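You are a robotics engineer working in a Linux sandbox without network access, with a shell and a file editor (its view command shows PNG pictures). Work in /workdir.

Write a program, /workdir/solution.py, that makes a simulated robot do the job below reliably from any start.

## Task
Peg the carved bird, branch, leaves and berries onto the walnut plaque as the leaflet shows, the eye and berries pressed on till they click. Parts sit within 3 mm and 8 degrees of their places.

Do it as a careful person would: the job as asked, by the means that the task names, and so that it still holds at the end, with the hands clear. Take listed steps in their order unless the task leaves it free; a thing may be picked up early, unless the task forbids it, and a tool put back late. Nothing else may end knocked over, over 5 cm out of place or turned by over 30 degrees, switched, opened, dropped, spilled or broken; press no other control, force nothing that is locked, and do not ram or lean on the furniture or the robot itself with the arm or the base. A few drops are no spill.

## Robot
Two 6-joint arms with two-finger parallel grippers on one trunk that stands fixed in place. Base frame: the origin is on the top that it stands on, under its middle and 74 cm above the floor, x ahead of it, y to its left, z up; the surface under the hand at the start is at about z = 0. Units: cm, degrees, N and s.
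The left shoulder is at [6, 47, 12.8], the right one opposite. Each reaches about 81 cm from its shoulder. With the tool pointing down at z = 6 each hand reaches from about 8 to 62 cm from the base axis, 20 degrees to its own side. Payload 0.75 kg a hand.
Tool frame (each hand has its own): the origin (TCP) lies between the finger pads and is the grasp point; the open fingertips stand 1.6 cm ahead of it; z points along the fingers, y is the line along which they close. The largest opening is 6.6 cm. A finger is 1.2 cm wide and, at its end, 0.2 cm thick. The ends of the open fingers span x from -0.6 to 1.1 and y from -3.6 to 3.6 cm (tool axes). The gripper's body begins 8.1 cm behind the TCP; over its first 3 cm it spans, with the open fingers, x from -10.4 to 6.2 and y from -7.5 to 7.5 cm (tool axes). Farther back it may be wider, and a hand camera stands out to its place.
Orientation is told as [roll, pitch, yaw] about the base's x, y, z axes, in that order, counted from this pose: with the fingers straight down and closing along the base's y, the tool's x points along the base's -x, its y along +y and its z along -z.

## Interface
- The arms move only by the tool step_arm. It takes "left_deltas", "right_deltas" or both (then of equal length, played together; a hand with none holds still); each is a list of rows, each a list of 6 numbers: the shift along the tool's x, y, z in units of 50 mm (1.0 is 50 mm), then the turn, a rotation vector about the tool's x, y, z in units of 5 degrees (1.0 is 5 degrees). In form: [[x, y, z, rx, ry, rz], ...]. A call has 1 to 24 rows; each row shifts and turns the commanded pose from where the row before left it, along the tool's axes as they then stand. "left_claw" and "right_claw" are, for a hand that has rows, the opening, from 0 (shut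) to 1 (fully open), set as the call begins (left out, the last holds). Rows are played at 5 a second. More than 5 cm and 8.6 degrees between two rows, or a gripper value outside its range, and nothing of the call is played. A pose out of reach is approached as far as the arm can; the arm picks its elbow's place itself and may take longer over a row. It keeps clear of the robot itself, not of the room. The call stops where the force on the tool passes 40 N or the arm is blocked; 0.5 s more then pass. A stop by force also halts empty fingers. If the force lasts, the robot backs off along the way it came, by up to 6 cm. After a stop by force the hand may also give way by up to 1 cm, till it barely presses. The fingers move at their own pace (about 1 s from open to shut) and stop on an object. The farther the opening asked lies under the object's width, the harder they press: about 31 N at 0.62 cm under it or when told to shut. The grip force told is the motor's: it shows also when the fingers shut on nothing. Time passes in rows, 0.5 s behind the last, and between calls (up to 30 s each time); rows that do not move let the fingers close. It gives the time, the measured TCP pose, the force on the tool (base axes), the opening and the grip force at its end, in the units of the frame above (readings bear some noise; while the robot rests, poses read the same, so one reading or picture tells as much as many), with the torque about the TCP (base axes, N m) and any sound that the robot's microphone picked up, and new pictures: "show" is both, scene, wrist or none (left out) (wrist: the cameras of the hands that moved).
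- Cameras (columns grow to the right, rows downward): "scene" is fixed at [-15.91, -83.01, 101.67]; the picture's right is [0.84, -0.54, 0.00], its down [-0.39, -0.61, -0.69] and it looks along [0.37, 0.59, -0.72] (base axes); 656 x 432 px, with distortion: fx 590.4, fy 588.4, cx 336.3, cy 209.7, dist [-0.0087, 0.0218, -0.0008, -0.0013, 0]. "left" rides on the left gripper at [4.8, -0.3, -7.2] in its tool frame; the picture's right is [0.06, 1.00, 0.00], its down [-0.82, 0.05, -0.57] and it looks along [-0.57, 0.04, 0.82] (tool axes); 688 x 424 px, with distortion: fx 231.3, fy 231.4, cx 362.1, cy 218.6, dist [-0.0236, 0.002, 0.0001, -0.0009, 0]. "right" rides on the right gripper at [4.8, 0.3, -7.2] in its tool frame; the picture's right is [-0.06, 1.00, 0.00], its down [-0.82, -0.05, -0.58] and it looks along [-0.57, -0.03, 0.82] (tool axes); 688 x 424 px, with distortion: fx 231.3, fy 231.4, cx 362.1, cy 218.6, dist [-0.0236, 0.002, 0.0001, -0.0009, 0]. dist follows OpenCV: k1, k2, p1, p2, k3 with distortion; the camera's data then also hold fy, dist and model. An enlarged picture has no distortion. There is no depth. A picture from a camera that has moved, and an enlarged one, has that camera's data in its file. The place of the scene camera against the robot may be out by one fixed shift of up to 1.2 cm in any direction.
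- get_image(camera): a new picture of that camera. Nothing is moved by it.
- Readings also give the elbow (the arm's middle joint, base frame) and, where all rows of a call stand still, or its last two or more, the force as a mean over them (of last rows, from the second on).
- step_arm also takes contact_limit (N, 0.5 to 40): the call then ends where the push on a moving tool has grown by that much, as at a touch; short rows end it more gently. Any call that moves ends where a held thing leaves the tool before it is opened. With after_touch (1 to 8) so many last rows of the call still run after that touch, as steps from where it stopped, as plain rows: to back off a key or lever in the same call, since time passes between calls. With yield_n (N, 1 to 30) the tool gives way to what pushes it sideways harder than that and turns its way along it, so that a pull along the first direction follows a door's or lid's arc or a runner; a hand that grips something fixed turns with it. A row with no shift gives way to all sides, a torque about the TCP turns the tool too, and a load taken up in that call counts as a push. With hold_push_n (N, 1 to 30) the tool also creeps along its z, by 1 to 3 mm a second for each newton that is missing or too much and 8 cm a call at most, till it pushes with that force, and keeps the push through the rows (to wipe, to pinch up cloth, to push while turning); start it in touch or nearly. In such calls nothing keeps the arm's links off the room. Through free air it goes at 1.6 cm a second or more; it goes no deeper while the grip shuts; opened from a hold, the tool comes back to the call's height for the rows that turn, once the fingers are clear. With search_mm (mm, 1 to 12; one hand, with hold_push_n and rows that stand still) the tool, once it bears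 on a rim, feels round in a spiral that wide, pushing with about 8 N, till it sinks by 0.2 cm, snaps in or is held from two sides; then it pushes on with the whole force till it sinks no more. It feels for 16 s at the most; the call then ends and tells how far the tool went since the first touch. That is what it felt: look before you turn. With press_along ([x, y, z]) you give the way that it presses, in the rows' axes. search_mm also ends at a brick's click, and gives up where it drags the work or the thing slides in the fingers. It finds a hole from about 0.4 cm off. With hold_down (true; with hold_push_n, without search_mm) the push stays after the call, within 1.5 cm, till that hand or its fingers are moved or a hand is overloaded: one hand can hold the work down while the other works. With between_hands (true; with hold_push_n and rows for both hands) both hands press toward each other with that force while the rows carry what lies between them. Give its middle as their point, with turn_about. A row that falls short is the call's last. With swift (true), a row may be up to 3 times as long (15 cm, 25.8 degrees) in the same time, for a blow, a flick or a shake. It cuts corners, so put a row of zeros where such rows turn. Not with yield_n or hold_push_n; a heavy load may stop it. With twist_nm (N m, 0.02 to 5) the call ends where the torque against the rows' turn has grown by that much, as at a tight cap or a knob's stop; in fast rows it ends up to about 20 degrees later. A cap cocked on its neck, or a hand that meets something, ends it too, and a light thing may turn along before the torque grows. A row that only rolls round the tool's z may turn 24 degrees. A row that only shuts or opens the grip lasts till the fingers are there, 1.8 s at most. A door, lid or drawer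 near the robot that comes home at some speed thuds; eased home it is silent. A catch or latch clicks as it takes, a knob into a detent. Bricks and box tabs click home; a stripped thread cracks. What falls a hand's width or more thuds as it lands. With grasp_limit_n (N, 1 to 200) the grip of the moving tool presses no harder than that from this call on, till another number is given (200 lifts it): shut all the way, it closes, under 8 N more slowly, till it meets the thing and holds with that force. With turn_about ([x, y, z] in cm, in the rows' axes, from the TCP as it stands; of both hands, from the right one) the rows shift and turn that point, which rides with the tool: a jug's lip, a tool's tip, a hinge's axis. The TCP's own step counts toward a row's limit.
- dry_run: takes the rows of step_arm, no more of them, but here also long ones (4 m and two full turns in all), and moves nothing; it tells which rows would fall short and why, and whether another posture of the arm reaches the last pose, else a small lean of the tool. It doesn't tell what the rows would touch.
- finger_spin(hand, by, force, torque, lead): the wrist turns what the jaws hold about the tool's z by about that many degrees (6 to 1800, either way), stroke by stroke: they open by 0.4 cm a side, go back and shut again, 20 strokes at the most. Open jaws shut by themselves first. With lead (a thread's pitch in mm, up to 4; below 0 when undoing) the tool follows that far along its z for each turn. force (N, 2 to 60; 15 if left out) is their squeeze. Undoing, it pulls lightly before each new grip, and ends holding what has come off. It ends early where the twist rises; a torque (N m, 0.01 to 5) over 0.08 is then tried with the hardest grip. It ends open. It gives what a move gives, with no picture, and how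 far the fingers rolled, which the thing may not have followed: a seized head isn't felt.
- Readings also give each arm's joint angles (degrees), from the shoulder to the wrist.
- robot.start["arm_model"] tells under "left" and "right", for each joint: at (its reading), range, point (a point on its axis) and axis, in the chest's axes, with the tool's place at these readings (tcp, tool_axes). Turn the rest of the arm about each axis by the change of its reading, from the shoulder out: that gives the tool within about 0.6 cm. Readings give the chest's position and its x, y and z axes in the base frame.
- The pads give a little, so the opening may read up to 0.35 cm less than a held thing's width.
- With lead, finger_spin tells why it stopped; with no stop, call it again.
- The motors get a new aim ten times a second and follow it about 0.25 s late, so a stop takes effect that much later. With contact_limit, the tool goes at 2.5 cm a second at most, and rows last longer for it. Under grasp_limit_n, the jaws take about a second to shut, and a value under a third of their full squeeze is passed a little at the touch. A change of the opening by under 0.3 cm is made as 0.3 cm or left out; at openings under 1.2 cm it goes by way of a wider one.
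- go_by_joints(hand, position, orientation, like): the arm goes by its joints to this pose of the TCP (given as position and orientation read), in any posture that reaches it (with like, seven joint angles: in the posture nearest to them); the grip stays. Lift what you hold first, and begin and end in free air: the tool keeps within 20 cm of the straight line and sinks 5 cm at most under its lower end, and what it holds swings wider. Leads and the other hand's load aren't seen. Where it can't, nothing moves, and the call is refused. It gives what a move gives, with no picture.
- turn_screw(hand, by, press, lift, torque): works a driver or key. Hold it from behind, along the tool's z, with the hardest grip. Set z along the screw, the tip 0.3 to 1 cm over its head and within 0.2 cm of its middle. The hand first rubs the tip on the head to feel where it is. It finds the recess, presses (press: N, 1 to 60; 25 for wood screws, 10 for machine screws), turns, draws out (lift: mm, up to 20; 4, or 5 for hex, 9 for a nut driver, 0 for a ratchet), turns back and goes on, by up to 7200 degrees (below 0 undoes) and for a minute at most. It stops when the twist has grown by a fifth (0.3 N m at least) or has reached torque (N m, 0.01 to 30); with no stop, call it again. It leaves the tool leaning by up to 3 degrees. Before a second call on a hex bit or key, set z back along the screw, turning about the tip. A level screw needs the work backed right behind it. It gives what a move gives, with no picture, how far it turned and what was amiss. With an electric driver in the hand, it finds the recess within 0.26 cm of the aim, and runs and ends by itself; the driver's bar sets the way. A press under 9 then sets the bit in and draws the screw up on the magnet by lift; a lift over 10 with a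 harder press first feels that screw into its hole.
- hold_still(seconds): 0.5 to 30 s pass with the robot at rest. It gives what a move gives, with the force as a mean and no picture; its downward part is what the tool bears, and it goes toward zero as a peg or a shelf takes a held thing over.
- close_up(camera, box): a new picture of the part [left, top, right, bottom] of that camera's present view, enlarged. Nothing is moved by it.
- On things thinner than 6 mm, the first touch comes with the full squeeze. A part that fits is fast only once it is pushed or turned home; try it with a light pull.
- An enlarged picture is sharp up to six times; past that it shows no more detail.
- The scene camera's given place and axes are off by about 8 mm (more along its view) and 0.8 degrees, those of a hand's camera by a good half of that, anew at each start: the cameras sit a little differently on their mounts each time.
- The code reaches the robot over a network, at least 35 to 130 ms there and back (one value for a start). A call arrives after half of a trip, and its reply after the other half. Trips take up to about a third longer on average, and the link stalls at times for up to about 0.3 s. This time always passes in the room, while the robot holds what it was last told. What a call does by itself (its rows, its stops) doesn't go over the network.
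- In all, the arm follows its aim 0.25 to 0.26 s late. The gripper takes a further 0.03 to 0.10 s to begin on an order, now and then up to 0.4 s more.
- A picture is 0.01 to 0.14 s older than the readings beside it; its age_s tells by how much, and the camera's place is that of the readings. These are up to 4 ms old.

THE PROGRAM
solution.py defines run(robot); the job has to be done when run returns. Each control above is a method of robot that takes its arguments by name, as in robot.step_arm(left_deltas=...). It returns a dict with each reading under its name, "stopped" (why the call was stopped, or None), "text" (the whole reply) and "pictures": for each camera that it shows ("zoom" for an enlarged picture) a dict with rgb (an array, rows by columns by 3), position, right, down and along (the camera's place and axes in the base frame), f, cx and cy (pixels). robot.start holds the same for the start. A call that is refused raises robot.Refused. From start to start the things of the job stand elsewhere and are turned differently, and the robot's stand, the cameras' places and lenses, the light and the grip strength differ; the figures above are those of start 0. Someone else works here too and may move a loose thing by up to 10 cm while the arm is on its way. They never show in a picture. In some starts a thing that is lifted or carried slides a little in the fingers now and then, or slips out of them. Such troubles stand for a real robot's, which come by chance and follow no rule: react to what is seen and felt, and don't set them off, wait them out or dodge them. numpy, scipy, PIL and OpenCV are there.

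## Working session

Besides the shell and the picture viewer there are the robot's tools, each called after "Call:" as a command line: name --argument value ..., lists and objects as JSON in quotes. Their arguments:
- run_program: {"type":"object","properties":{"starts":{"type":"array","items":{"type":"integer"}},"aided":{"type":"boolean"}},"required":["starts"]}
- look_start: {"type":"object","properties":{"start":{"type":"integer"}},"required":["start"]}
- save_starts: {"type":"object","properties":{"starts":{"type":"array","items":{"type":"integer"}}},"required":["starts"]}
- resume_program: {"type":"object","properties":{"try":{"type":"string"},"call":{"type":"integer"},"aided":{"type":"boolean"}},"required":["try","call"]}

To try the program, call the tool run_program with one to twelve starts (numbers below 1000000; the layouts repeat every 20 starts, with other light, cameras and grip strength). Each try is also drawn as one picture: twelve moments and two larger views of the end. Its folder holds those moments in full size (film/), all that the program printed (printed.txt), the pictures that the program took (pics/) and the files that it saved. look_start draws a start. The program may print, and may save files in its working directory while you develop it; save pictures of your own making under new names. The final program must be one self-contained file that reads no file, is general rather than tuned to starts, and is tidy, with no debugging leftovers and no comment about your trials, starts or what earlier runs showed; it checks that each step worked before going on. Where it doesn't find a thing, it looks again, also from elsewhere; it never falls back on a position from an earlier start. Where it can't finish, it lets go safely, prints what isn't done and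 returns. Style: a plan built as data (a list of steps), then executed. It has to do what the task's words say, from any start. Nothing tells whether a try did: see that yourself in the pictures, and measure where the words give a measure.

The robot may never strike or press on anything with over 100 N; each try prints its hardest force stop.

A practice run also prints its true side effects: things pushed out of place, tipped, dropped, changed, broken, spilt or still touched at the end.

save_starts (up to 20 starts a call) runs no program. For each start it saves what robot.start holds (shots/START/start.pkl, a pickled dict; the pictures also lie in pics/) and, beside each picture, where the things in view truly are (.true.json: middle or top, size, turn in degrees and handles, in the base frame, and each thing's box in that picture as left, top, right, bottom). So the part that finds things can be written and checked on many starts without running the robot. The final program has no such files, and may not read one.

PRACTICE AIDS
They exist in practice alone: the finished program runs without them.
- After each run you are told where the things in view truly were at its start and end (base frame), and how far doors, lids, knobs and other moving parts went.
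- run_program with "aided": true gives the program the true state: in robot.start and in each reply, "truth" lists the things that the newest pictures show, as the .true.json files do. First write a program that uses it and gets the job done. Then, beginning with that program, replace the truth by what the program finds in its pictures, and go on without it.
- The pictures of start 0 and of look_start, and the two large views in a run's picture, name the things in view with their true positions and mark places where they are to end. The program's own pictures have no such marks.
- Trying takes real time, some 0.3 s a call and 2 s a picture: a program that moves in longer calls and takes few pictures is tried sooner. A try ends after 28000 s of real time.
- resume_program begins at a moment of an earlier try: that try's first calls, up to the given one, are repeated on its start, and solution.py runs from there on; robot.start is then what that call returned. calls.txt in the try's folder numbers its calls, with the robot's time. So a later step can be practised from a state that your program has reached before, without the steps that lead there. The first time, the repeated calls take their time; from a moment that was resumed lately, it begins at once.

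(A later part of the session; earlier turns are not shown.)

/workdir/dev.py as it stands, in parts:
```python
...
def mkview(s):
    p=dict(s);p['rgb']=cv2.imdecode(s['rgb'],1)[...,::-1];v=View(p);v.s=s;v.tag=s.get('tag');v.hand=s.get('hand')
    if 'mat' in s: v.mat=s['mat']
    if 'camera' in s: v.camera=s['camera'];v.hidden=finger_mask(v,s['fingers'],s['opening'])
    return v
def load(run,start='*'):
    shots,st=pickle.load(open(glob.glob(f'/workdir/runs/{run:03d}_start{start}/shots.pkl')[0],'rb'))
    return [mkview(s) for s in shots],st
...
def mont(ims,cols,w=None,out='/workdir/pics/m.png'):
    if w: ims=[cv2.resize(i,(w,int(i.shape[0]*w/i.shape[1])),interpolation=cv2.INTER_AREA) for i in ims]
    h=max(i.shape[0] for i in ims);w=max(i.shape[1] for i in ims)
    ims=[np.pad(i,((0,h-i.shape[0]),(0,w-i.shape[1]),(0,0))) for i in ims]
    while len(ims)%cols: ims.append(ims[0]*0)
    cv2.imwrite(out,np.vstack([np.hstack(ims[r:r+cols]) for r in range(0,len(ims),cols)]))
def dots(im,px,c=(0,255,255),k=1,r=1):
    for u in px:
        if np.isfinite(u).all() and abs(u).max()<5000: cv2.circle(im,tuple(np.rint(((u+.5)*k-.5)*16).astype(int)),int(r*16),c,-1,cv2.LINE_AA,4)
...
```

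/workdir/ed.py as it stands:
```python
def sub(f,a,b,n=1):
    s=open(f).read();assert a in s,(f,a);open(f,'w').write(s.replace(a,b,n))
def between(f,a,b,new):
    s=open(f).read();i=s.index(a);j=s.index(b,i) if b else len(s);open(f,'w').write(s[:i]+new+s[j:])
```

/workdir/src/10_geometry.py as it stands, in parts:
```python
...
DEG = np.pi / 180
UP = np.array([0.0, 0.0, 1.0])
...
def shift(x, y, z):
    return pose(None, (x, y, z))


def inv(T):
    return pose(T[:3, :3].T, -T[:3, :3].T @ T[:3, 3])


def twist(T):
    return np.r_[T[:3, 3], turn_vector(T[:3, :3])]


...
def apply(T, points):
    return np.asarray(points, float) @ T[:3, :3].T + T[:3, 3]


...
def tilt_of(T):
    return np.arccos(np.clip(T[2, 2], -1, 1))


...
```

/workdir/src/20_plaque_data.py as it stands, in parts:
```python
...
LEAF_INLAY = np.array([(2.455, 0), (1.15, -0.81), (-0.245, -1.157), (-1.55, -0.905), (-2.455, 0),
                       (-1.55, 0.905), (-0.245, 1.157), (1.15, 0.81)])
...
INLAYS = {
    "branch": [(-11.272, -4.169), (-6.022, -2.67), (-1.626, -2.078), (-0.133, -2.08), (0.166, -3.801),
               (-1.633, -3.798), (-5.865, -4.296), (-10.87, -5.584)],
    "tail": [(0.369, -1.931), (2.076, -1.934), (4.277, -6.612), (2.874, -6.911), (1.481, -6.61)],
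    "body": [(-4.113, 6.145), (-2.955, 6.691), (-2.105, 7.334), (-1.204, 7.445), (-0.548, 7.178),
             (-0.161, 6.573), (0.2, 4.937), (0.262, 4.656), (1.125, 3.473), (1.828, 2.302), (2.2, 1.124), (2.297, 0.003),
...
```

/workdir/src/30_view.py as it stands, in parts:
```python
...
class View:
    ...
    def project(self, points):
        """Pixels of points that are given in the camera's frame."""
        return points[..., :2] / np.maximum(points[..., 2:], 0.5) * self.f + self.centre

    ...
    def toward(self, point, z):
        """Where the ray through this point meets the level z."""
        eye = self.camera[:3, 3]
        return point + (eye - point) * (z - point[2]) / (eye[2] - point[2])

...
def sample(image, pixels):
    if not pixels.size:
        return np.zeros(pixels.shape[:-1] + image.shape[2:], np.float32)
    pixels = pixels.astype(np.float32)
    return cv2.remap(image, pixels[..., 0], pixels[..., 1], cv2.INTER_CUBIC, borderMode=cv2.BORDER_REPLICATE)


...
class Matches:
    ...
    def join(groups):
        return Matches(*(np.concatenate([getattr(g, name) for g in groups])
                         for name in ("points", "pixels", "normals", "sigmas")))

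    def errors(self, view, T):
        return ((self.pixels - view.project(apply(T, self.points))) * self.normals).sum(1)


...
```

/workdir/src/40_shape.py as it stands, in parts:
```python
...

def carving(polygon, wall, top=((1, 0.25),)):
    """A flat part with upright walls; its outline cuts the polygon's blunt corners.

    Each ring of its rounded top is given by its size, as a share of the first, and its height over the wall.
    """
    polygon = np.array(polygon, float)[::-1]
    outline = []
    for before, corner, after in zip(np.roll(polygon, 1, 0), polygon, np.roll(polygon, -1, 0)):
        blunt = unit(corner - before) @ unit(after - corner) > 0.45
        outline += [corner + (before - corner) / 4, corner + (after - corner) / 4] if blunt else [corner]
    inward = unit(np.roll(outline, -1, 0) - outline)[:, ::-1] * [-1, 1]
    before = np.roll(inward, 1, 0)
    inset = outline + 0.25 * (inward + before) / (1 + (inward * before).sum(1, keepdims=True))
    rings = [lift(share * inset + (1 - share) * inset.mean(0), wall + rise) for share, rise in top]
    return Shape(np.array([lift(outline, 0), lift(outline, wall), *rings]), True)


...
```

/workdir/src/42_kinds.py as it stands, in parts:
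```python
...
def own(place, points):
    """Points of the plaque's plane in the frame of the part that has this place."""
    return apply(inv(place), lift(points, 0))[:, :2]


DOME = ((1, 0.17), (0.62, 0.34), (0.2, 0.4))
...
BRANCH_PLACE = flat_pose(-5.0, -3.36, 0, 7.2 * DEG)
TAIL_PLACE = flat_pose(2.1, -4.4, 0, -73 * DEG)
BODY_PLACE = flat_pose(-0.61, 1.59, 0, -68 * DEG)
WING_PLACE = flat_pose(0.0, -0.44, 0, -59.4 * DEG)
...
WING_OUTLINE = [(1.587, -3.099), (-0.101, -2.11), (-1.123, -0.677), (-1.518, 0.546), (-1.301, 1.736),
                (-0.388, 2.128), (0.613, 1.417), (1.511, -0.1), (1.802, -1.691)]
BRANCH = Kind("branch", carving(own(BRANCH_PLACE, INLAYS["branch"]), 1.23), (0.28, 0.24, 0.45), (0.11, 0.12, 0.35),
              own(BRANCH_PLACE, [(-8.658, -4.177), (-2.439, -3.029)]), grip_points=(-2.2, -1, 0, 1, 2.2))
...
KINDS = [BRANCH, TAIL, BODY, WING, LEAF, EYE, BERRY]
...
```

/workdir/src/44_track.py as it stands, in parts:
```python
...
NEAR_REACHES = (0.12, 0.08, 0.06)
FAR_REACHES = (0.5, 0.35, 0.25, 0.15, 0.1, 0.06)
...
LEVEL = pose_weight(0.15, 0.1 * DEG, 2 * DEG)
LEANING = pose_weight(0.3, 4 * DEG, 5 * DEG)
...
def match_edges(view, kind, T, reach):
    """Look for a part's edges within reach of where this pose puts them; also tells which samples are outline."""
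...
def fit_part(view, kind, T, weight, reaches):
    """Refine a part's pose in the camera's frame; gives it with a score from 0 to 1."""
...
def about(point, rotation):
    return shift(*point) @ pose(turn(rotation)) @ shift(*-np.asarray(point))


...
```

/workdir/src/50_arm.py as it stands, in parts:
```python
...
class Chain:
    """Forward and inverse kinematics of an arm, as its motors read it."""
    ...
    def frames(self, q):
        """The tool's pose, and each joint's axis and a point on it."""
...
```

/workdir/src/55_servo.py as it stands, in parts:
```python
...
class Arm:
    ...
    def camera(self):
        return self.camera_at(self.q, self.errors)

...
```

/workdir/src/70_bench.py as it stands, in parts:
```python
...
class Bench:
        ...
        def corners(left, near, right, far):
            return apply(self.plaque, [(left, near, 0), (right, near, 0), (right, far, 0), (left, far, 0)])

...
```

View /workdir/pics/m.png

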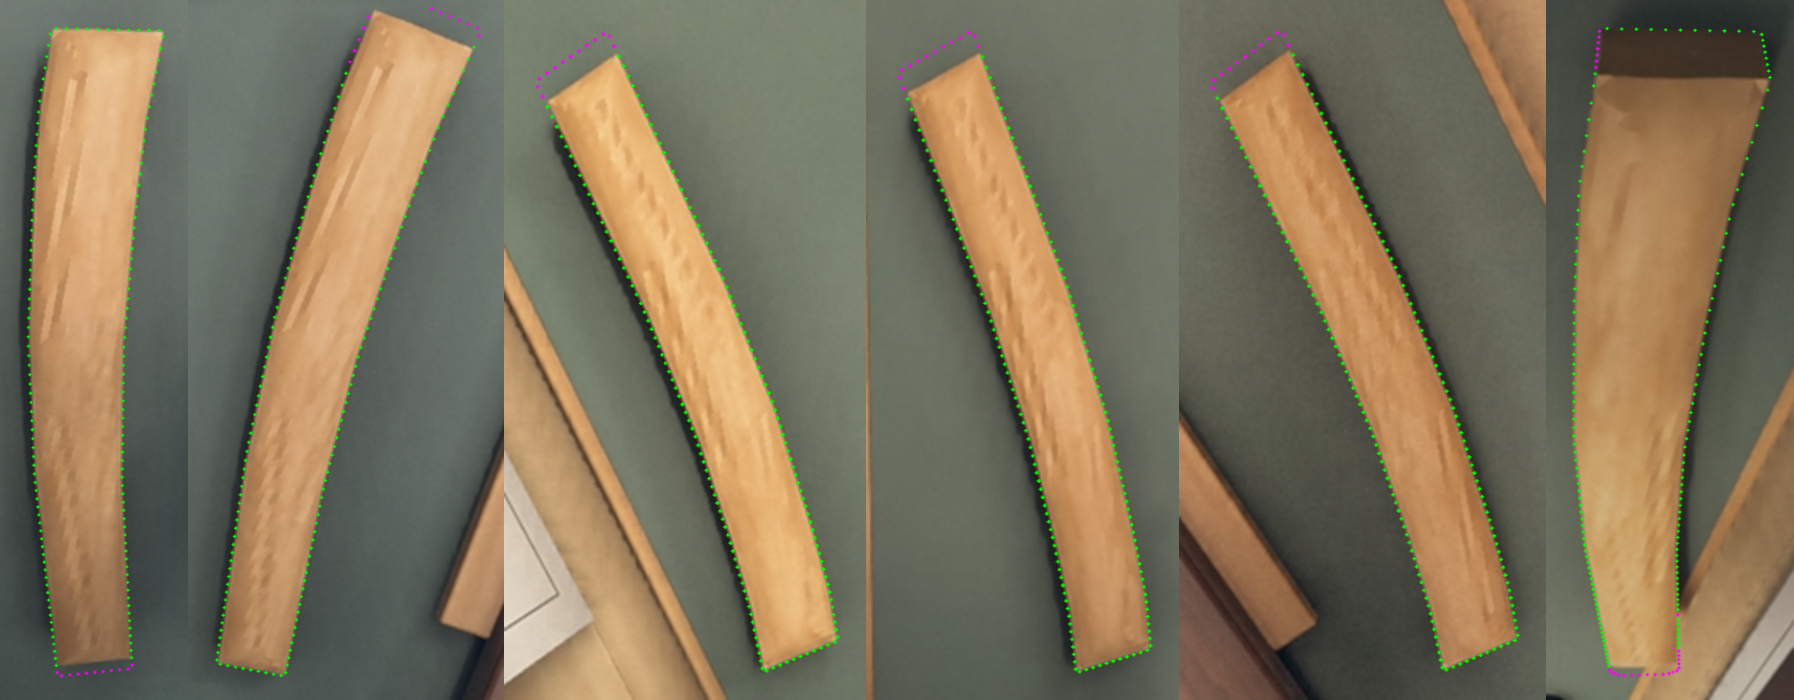

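```bash
cd /workdir && cat > br3.py <<'EOF'
from dev import *
V={s['id'][1:]:s for s in pickle.load(open('br.pkl','rb'))}
k=BRANCH;ims=[]
for id in ((9,26),(9,28),(9,29),(9,30),(2,26),(2,27),(14,26),(14,27),(3,26),(3,28),(3,29),(17,28),(12,26),(12,27),(12,29)):
    v=mkview(V[id]);T0=v.s['fits'][-1][1]
    W=v.camera@T0;t0=tilt_of(W)/DEG;mid=apply(W,k.shape.middle);W=about(mid,np.cross(W[:3,2],UP))@W
    res=[]
    for z,dx in product((1.5,1.75,2.0,2.25),(-.25,0,.25)):
        T,sc=fit_part(v,k,inv(v.camera)@shift(*v.toward(mid,z)-mid)@W@shift(dx,0,0),LEVEL,FAR_REACHES[1:]);res.append((sc,T))
    sc,T=max(res,key=lambda r:r[0])
    T2,sc2=fit_part(v,k,T,LEANING,NEAR_REACHES)
    m,o=match_edges(v,k,T,.1);e=m.errors(v,T);g=o&np.isfinite(m.sigmas);p=m.points
    mid_y=np.interp(p[:,0],[-6.2,-2,2,5],[-.75,-.2,0,-.2]);S=[p[:,0]<-6.1,p[:,0]>4.985,(p[:,1]<mid_y-.5)&(abs(p[:,0]+.5)<5),(p[:,1]>mid_y+.5)&(abs(p[:,0]+.5)<5)]
    print(id,v.hand[0],v.tag[0],'was',round(t0),round(mid[2],2),'| level',round(sc,2),'z',round(apply(v.camera@T,k.shape.middle)[2],2),'res',[round(float(np.median(e[g&s])),1) if (g&s).any() else None for s in S],'| lean',round(sc2,2),np.round(twist(inv(T)@T2)[3:]/DEG,1),'px/mm',round(v.f/np.linalg.norm(T[:3,3])/10,1))
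EOF
python3 br3.py
```

```text
(9, 26) r i was 6 2.06 | level 0.83 z 1.95 res [-0.4, -0.5, 0.5, 0.6] | lean 0.64 [-4.6 -1.9 -0. ] px/mm 2.4
(9, 28) l o was 2 2.07 | level 0.55 z 2.17 res [-4.3, -0.0, 0.1, 0.1] | lean 0.55 [0.5 0.1 0. ] px/mm 3.0
(9, 29) l i was 8 2.2 | level 0.79 z 2.01 res [-0.7, -0.2, 0.6, 0.5] | lean 0.7 [-3.7  3.8  0.1] px/mm 2.4
(9, 30) l i was 0 2.02 | level 0.99 z 1.98 res [0.0, 0.0, 0.0, 0.1] | lean 0.99 [0.4 0.6 0.3] px/mm 2.0
(2, 26) l i was 9 2.18 | level 0.49 z 2.78 res [None, 0.1, 0.1, 0.2] | lean 0.49 [-1.5 -0.4  0.1] px/mm 2.5
(2, 27) l i was 10 2.14 | level 0.67 z 1.87 res [-0.3, -0.6, 0.9, 0.4] | lean 0.6 [-4.3 -4.8 -0.1] px/mm 2.0
(14, 26) l i was 6 2.03 | level 0.76 z 1.9 res [-0.4, -0.4, 0.7, 0.5] | lean 0.71 [-3.1 -3.7 -0.1] px/mm 2.4
(14, 27) l i was 10 2.21 | level 0.75 z 1.93 res [-0.3, -0.6, 0.7, 0.5] | lean 0.56 [-5.6 -4.1  0. ] px/mm 2.0
(3, 26) r i was 0 2.39 | level 0.98 z 2.39 res [None, 0.0, 0.0, 0.1] | lean 0.98 [ 0.5 -0.7  0. ] px/mm 2.5
(3, 28) r i was 6 2.02 | level 0.83 z 1.98 res [-0.5, -0.5, 0.5, 0.5] | lean 0.58 [-5.2  0.2  0.1] px/mm 2.4
(3, 29) r i was 9 2.25 | level 0.81 z 1.97 res [-0.4, -0.4, 0.5, 0.6] | lean 0.54 [-6.3 -2.2  0. ] px/mm 2.0
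(17, 28) l o was 0 2.13 | level 0.53 z 2.13 res [-3.1, -0.3, 0.1, 0.1] | lean 0.55 [0.  0.5 0. ] px/mm 3.4
(12, 26) r i was 8 2.11 | level 0.68 z 1.95 res [-0.4, -0.5, 0.4, 0.9] | lean 0.61 [-3.9 -3.  -0. ] px/mm 2.5
(12, 27) r i was 10 2.31 | level 0.69 z 1.98 res [-0.3, -0.4, 0.5, 0.9] | lean 0.73 [-3.  -5.7 -0. ] px/mm 2.0
(12, 29) r o was 1 1.97 | level 0.51 z 2.02 res [-2.1, -0.1, 0.3, 0.1] | lean 0.5 [0.6 0.1 0. ] px/mm 3.5
```

```bash
cd /workdir && cat > br4.py <<'EOF'
from dev import *
V={s['id'][1:]:s for s in pickle.load(open('br.pkl','rb'))}
k=BRANCH;ims=[]
for id in ((9,29),(9,30),(3,28),(5,26),(0,26),(16,26),(14,27)):
    v=mkview(V[id]);T0=v.s['fits'][-1][1]
    W=v.camera@T0;mid=apply(W,k.shape.middle);W=about(mid,np.cross(W[:3,2],UP))@W
    T,sc=max((fit_part(v,k,inv(v.camera)@shift(*v.toward(mid,z)-mid)@W@shift(dx,0,0),LEVEL,FAR_REACHES[1:]) for z,dx in product((1.75,2.0),(-.25,0,.25))),key=lambda r:r[1])
    print(id,round(sc,2),'cam in part',np.round(inv(T)[:3,3],1),'img dir',np.round(T[:2,0],2),v.rgb.shape,v.f,v.centre)
    X,Y=np.meshgrid(np.arange(-6.8,5.6,1/110),np.arange(-1.9,1.3,1/110)[::-1])
    im=np.clip(sample(v.rgb,v.project(apply(T,np.dstack([X,Y,0*X+1.23])))),0,255)[...,::-1].astype('u1').copy()
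    m,o=match_edges(v,k,T,.06);p=m.points[o];eye=inv(T)[:3,3];p=p+(eye-p)*((1.23-p[:,2])/(eye[2]-p[:,2]))[:,None]
    dots(im,np.c_[(p[:,0]+6.8)*110,(1.3-p[:,1])*110][::2],(255,0,255),1,1.5);ims.append(im)
mont(ims[:6],2,800)
EOF
python3 br4.py
```

```text
(9, 29) 0.55 cam in part [-0.9 -0.2 20.6] img dir [ 0.33 -0.85] (420, 688, 3) 508.8 [344.2 472.2]
(9, 30) 0.99 cam in part [ -3.  -11.3  21.2] img dir [-0.98  0.1 ] (420, 688, 3) 490.9 [347.5 451.3]
(3, 28) 0.83 cam in part [-0.6 -0.4 21.1] img dir [0.78 0.57] (420, 688, 3) 503.6 [345.3 467.4]
(5, 26) 0.99 cam in part [-2.3  9.2 18.7] img dir [0.99 0.06] (420, 688, 3) 517.7 [339.5 470.9]
(0, 26) 0.99 cam in part [-3.4  9.1 18.4] img dir [0.97 0.13] (420, 688, 3) 509.0 [336.2 465.6]
(16, 26) 0.98 cam in part [ 1.7 -9.8 18.6] img dir [-0.98 -0.1 ] (420, 688, 3) 515.0 [344.3 470.7]
(14, 27) 0.75 cam in part [-0.3 -0.5 23.6] img dir [0.25 0.87] (420, 688, 3) 474.8 [351.5 458.5]
```

View /workdir/pics/m.png

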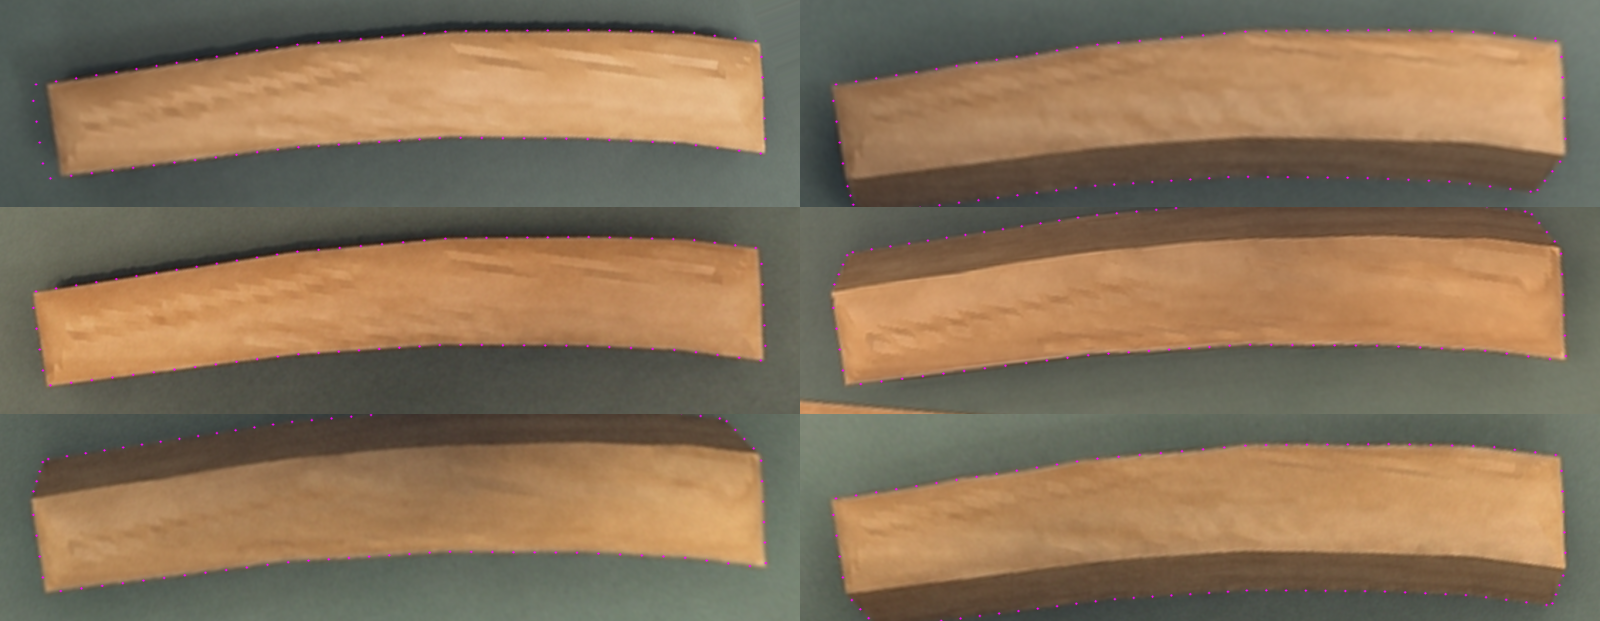

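```bash
cd /workdir && cat > p6.py <<'EOF'
from ed import *
f='src/40_shape.py'
sub(f,'def carving(polygon, wall, top=((1, 0.25),)):','def carving(polygon, wall, margin, top=((1, 0.25),)):')
sub(f,"its outline cuts the polygon's blunt corners.","its outline cuts the polygon's blunt corners and stands out by a margin.")
sub(f,'''    inset = outline + 0.25 * (inward + before) / (1 + (inward * before).sum(1, keepdims=True))
''','''    mitres = (inward + before) / (1 + (inward * before).sum(1, keepdims=True))
    outline, inset = outline - margin * mitres, outline + 0.25 * mitres
''')
f='src/42_kinds.py'
s=open(f).read().replace('1.23)','1.23, 0)').replace(', DOME)',', 0, DOME)');open(f,'w').write(s)
EOF
python3 p6.py; cat > br5.py <<'EOF'
from dev import *
name=sys.argv[1];k={k.name:k for k in KINDS}[name]
poly={'branch':own(BRANCH_PLACE,INLAYS['branch']),'tail':own(TAIL_PLACE,INLAYS['tail']),'body':own(BODY_PLACE,INLAYS['body']),'wing':own(WING_PLACE,WING_OUTLINE),'leaf':LEAF_INLAY}[name]
w0=k.shape.rings[1,0,2];top=DOME if name in('tail','wing','leaf') else ((1,.25),)
V=[]
for run,sts in ((26,(0,12,16,7)),(28,(9,2,3,5,14,17))):
    for st in sts:
        shots,_=pickle.load(open(f'runs/{run:03d}_start{st}/shots.pkl','rb'))
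        c=[s for s in shots if s['fits'] and s['fits'][-1][0]==name]
        for tag,n in (('inspect',3),('over',2),('peg',1),('pick',1),('verify',1)): V+=[s for s in c if s['tag']==tag][:n]
V=[mkview(s) for s in V]
def starts(v):
    T0=v.s['fits'][-1][1];W=v.camera@T0
    if name=='branch' and v.tag in('inspect','over'):
        mid=apply(W,k.shape.middle);W=about(mid,np.cross(W[:3,2],UP))@W
        return [inv(v.camera)@shift(*v.toward(mid,1.95)-mid)@W@shift(dx,0,0) for dx in(-.2,.2)]
    return [T0]
print(name,len(V))
for margin in (0,.012,.024,.036):
    row=[]
    for dw in (-.15,-.1,-.05,0):
        k.shape=carving(poly,w0+dw,margin,[(a,b-dw) for a,b in top])
        s=np.array([max(fit_part(v,k,T,LEVEL,FAR_REACHES[2:])[1] for T in starts(v)) for v in V])
        row.append(f'w{w0+dw:.2f}: {s.mean():.3f}/{np.percentile(s,15):.2f}')
    print(margin,'  '.join(row),flush=True)
EOF
(python3 br5.py branch; python3 br5.py tail; python3 br5.py leaf) > o1.txt & (python3 br5.py body; python3 br5.py wing) > o2.txt; wait; cat o1.txt o2.txt
```

```text
branch 61
0 w1.08: 0.660/0.51  w1.13: 0.732/0.54  w1.18: 0.754/0.55  w1.23: 0.779/0.55
0.012 w1.08: 0.802/0.58  w1.13: 0.849/0.63  w1.18: 0.863/0.77  w1.23: 0.871/0.82
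0.024 w1.08: 0.822/0.57  w1.13: 0.818/0.59  w1.18: 0.814/0.59  w1.23: 0.789/0.56
0.036 w1.08: 0.733/0.54  w1.13: 0.709/0.54  w1.18: 0.717/0.55  w1.23: 0.699/0.53
tail 54
0 w0.95: 0.800/0.63  w1.00: 0.791/0.53  w1.05: 0.793/0.53  w1.10: 0.800/0.66
0.012 w0.95: 0.776/0.50  w1.00: 0.764/0.47  w1.05: 0.792/0.57  w1.10: 0.807/0.72
0.024 w0.95: 0.690/0.46  w1.00: 0.683/0.45  w1.05: 0.698/0.48  w1.10: 0.722/0.50
0.036 w0.95: 0.632/0.45  w1.00: 0.634/0.44  w1.05: 0.644/0.45  w1.10: 0.661/0.45
leaf 64
0 w0.95: 0.930/0.81  w1.00: 0.944/0.83  w1.05: 0.951/0.87  w1.10: 0.954/0.90
0.012 w0.95: 0.918/0.81  w1.00: 0.929/0.81  w1.05: 0.938/0.84  w1.10: 0.944/0.87
0.024 w0.95: 0.894/0.76  w1.00: 0.905/0.81  w1.05: 0.915/0.81  w1.10: 0.924/0.84
0.036 w0.95: 0.867/0.75  w1.00: 0.874/0.77  w1.05: 0.881/0.76  w1.10: 0.894/0.81
body 45
0 w1.08: 0.706/0.52  w1.13: 0.779/0.64  w1.18: 0.830/0.71  w1.23: 0.889/0.86
0.012 w1.08: 0.748/0.57  w1.13: 0.833/0.70  w1.18: 0.890/0.81  w1.23: 0.912/0.89
0.024 w1.08: 0.795/0.63  w1.13: 0.853/0.69  w1.18: 0.911/0.86  w1.23: 0.915/0.89
0.036 w1.08: 0.819/0.66  w1.13: 0.867/0.75  w1.18: 0.902/0.86  w1.23: 0.900/0.87
wing 45
0 w0.85: 0.904/0.77  w0.90: 0.904/0.78  w0.95: 0.905/0.78  w1.00: 0.905/0.77
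0.012 w0.85: 0.875/0.77  w0.90: 0.871/0.71  w0.95: 0.868/0.73  w1.00: 0.870/0.73
0.024 w0.85: 0.829/0.69  w0.90: 0.819/0.65  w0.95: 0.815/0.68  w1.00: 0.819/0.66
0.036 w0.85: 0.753/0.57  w0.90: 0.739/0.53  w0.95: 0.737/0.54  w1.00: 0.745/0.54
```

```bash
cd /workdir && cat > p7.py <<'EOF'
from ed import *
f='src/42_kinds.py'
sub(f,'INLAYS["branch"]), 1.23, 0)','INLAYS["branch"]), 1.23, 0.014)')
sub(f,'INLAYS["body"]), 1.23, 0)','INLAYS["body"]), 1.23, 0.018)')
sub(f,'INLAYS["tail"]), 1.1, 0,','INLAYS["tail"]), 1.1, 0.006,')
EOF
python3 p7.py; grep -h "leant\|REPLY None \[[^]]" runs/02[5678]_start*/log.txt | grep -v "heard: snap" | cut -c1-140; cat > t5.py <<'EOF'
from dev import *
for run,st in ((28,14),(28,9),(28,17),(28,2),(28,5),(26,0),(26,12),(26,16),(26,7)):
    shots,s0=pickle.load(open(f'runs/{run:03d}_start{st}/shots.pkl','rb'));c=Chain(s0,'left')
    L=[(c.frames(s['q'])[2][2],i,s) for i,s in enumerate(shots) if s['hand']=='left']
    L.sort(key=lambda x:-x[0][1])
    print(st,[(i,np.round(e).tolist(),np.round(s['q'][:3]/DEG).tolist()) for e,i,s in L[:2]])
    if st==14:
        for i in range(36,41): s=shots[i];print('   ',i,s['tag'],np.round(s['q']/DEG),np.round(c.frames(s['q'])[2][[1,2,4]],0).tolist())
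EOF
python3 t5.py; ls runs/028_start14 runs/028_start14/film; sed -n 100,106p runs/028_start14/calls.txt
```

```text
[104 s36 161s] REPLY None ['the left upper arm leant on something, up to 21 N'] 
[106 s37 167s] REPLY None ['the left upper arm leant on something, up to 19 N'] 
[130 s40 197s] REPLY None ['the left upper arm leant on something, up to 9 N'] 
[132 s41 203s] REPLY None ['the left upper arm leant on something, up to 11 N'] 
14 [(37, [-4.0, 52.0, 41.0], [27.0, -33.0, 145.0]), (38, [5.0, 48.0, 43.0], [37.0, -14.0, 138.0])]
    36 verify [ 63.  34.  69.  -4.  85. 159.] [[6.0, 47.0, 13.0], [16.0, 28.0, 35.0], [29.0, 2.0, 28.0]]
    37 inspect [ 27. -33. 145.   6.  60. 145.] [[6.0, 47.0, 13.0], [-4.0, 52.0, 41.0], [21.0, 39.0, 30.0]]
    38 over [  37.  -14.  138.   -0.   55. -119.] [[6.0, 47.0, 13.0], [5.0, 48.0, 43.0], [25.0, 33.0, 26.0]]
    39 pick [  37.  -12.  138.    0.   53. -119.] [[6.0, 47.0, 13.0], [6.0, 47.0, 43.0], [25.0, 33.0, 26.0]]
    40 peg [ 66.  41.  56.  -0.  83. -97.] [[6.0, 47.0, 13.0], [16.0, 25.0, 31.0], [28.0, -2.0, 28.0]]
9 [(42, [-1.0, 51.0, 42.0], [32.0, -26.0, 141.0]), (51, [5.0, 49.0, 43.0], [55.0, -16.0, 130.0])]
17 [(36, [-2.0, 51.0, 42.0], [23.0, -28.0, 138.0]), (37, [7.0, 46.0, 43.0], [28.0, -9.0, 133.0])]
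2 [(41, [-0.0, 51.0, 42.0], [33.0, -25.0, 136.0]), (44, [4.0, 49.0, 43.0], [55.0, -17.0, 110.0])]
5 [(35, [3.0, 49.0, 43.0], [39.0, -19.0, 132.0]), (44, [6.0, 45.0, 43.0], [79.0, -8.0, 120.0])]
0 [(48, [3.0, 49.0, 43.0], [30.0, -17.0, 130.0]), (37, [12.0, 48.0, 43.0], [-12.0, -1.0, 138.0])]
12 [(55, [21.0, 46.0, 40.0], [5.0, 18.0, 89.0]), (20, [7.0, 46.0, 43.0], [52.0, -8.0, 100.0])]
16 [(35, [-2.0, 51.0, 42.0], [29.0, -28.0, 138.0]), (36, [6.0, 47.0, 43.0], [40.0, -10.0, 135.0])]
7 [(40, [5.0, 48.0, 43.0], [36.0, -14.0, 137.0]), (41, [6.0, 47.0, 43.0], [37.0, -12.0, 138.0])]
runs/028_start14:
calls.txt
film
film.png
log.txt
pics
printed.txt
shots.pkl
solution.py

runs/028_start14/film:
00_0s.png
01_46s.png
02_77s.png
03_120s.png
04_150s.png
05_210s.png
06_260s.png
07_359s.png
08_444s.png
09_608s.png
10_711s.png
11_812s.png
100 157.6 s close_up
101 157.8 s close_up
102 161.1 s step_arm
103 161.2 s close_up
104 167.0 s step_arm
105 170.2 s step_arm
106 170.3 s close_up
```

```bash
cd /workdir && sed -n 36,50p runs/028_start14/log.txt | cut -c1-140; python3 - <<'EOF'
from dev import *
ims=[cv2.imread(f'runs/028_start14/film/{n}') for n in ('04_150s.png','05_210s.png')]+[cv2.imread(f'shots/{s}/pics/000_scene.png') for s in (14,9)]
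print([i.shape for i in ims]);mont(ims,2,700)
shots,_=pickle.load(open('runs/028_start14/shots.pkl','rb'))
for i in (41,42,43,44): print(i,shots[i]['tag'],np.round(shots[i]['q']/DEG))
EOF
```

```text
[142 s45 201s] DONE tail
[144 s46 204s] inspect 0.91 body at [15.5  6.8  0.9] yaw 125 tilt 0
[144 s46 204s] MOVE body 0.03 left final [-3.6 -0.2 19. ]mm [180.  -0.   0.]deg 6.23
[147 s47 212s] track body 0.91 [ 0.8 -0.6 -0. ]mm [-0.   0.  -0.2]deg
[156 s47 222s] gripped 4.93 of 5.03 [ 0.1 -1.   2.4]mm [-0.1  0.7 -0.2]deg
[158 s48 224s] track body 0.85 [ 0.2 -0.2  0. ]mm [-0.  0.  0.]deg
[160 s49 227s] track body 0.86 [0.  0.  0.1]mm [-0.   0.  -0.1]deg
[161 s50 227s] plaque 0.87 [ 0.7  0.4 -0.1]mm [0.2 0.  0.2]deg
[163 s51 229s] track body 0.83 [0.  0.  0.1]mm [-0. -0. -0.]deg
[164 s52 229s] plaque 0.88 [0.7 0.5 0.1]mm [ 0.2 -0.   0.2]deg
[179 s52 241s] entered body (0, 0, 0) 0.06 [-0.2  0.6 -0.6] [  5.6 -11.6  15.9]
[184 s53 246s] plaque 0.71 [ 0.6  0.6 -0.3]mm [0.2 0.  0.2]deg
[185 s54 246s] track body 0.92 [-0.   0.1  0.6]mm [-0.9 -0.6 -0.1]deg
[185 s54 246s] seat body [-0.3  0.1  0.6 -0.9 -0.6 -0.1]
[185 s54 246s] DONE body
[(400, 640, 3), (400, 640, 3), (432, 656, 3), (432, 656, 3)]
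41 peg [ 66.  41.  56.  -0.  83. -97.]
42 peg [ 66.  42.  57.  -0.  81. -97.]
43 peg [ 66.  42.  57.  -0.  81. -97.]
44 verify [ 65.  42.  54.   2.  84. -98.]
```

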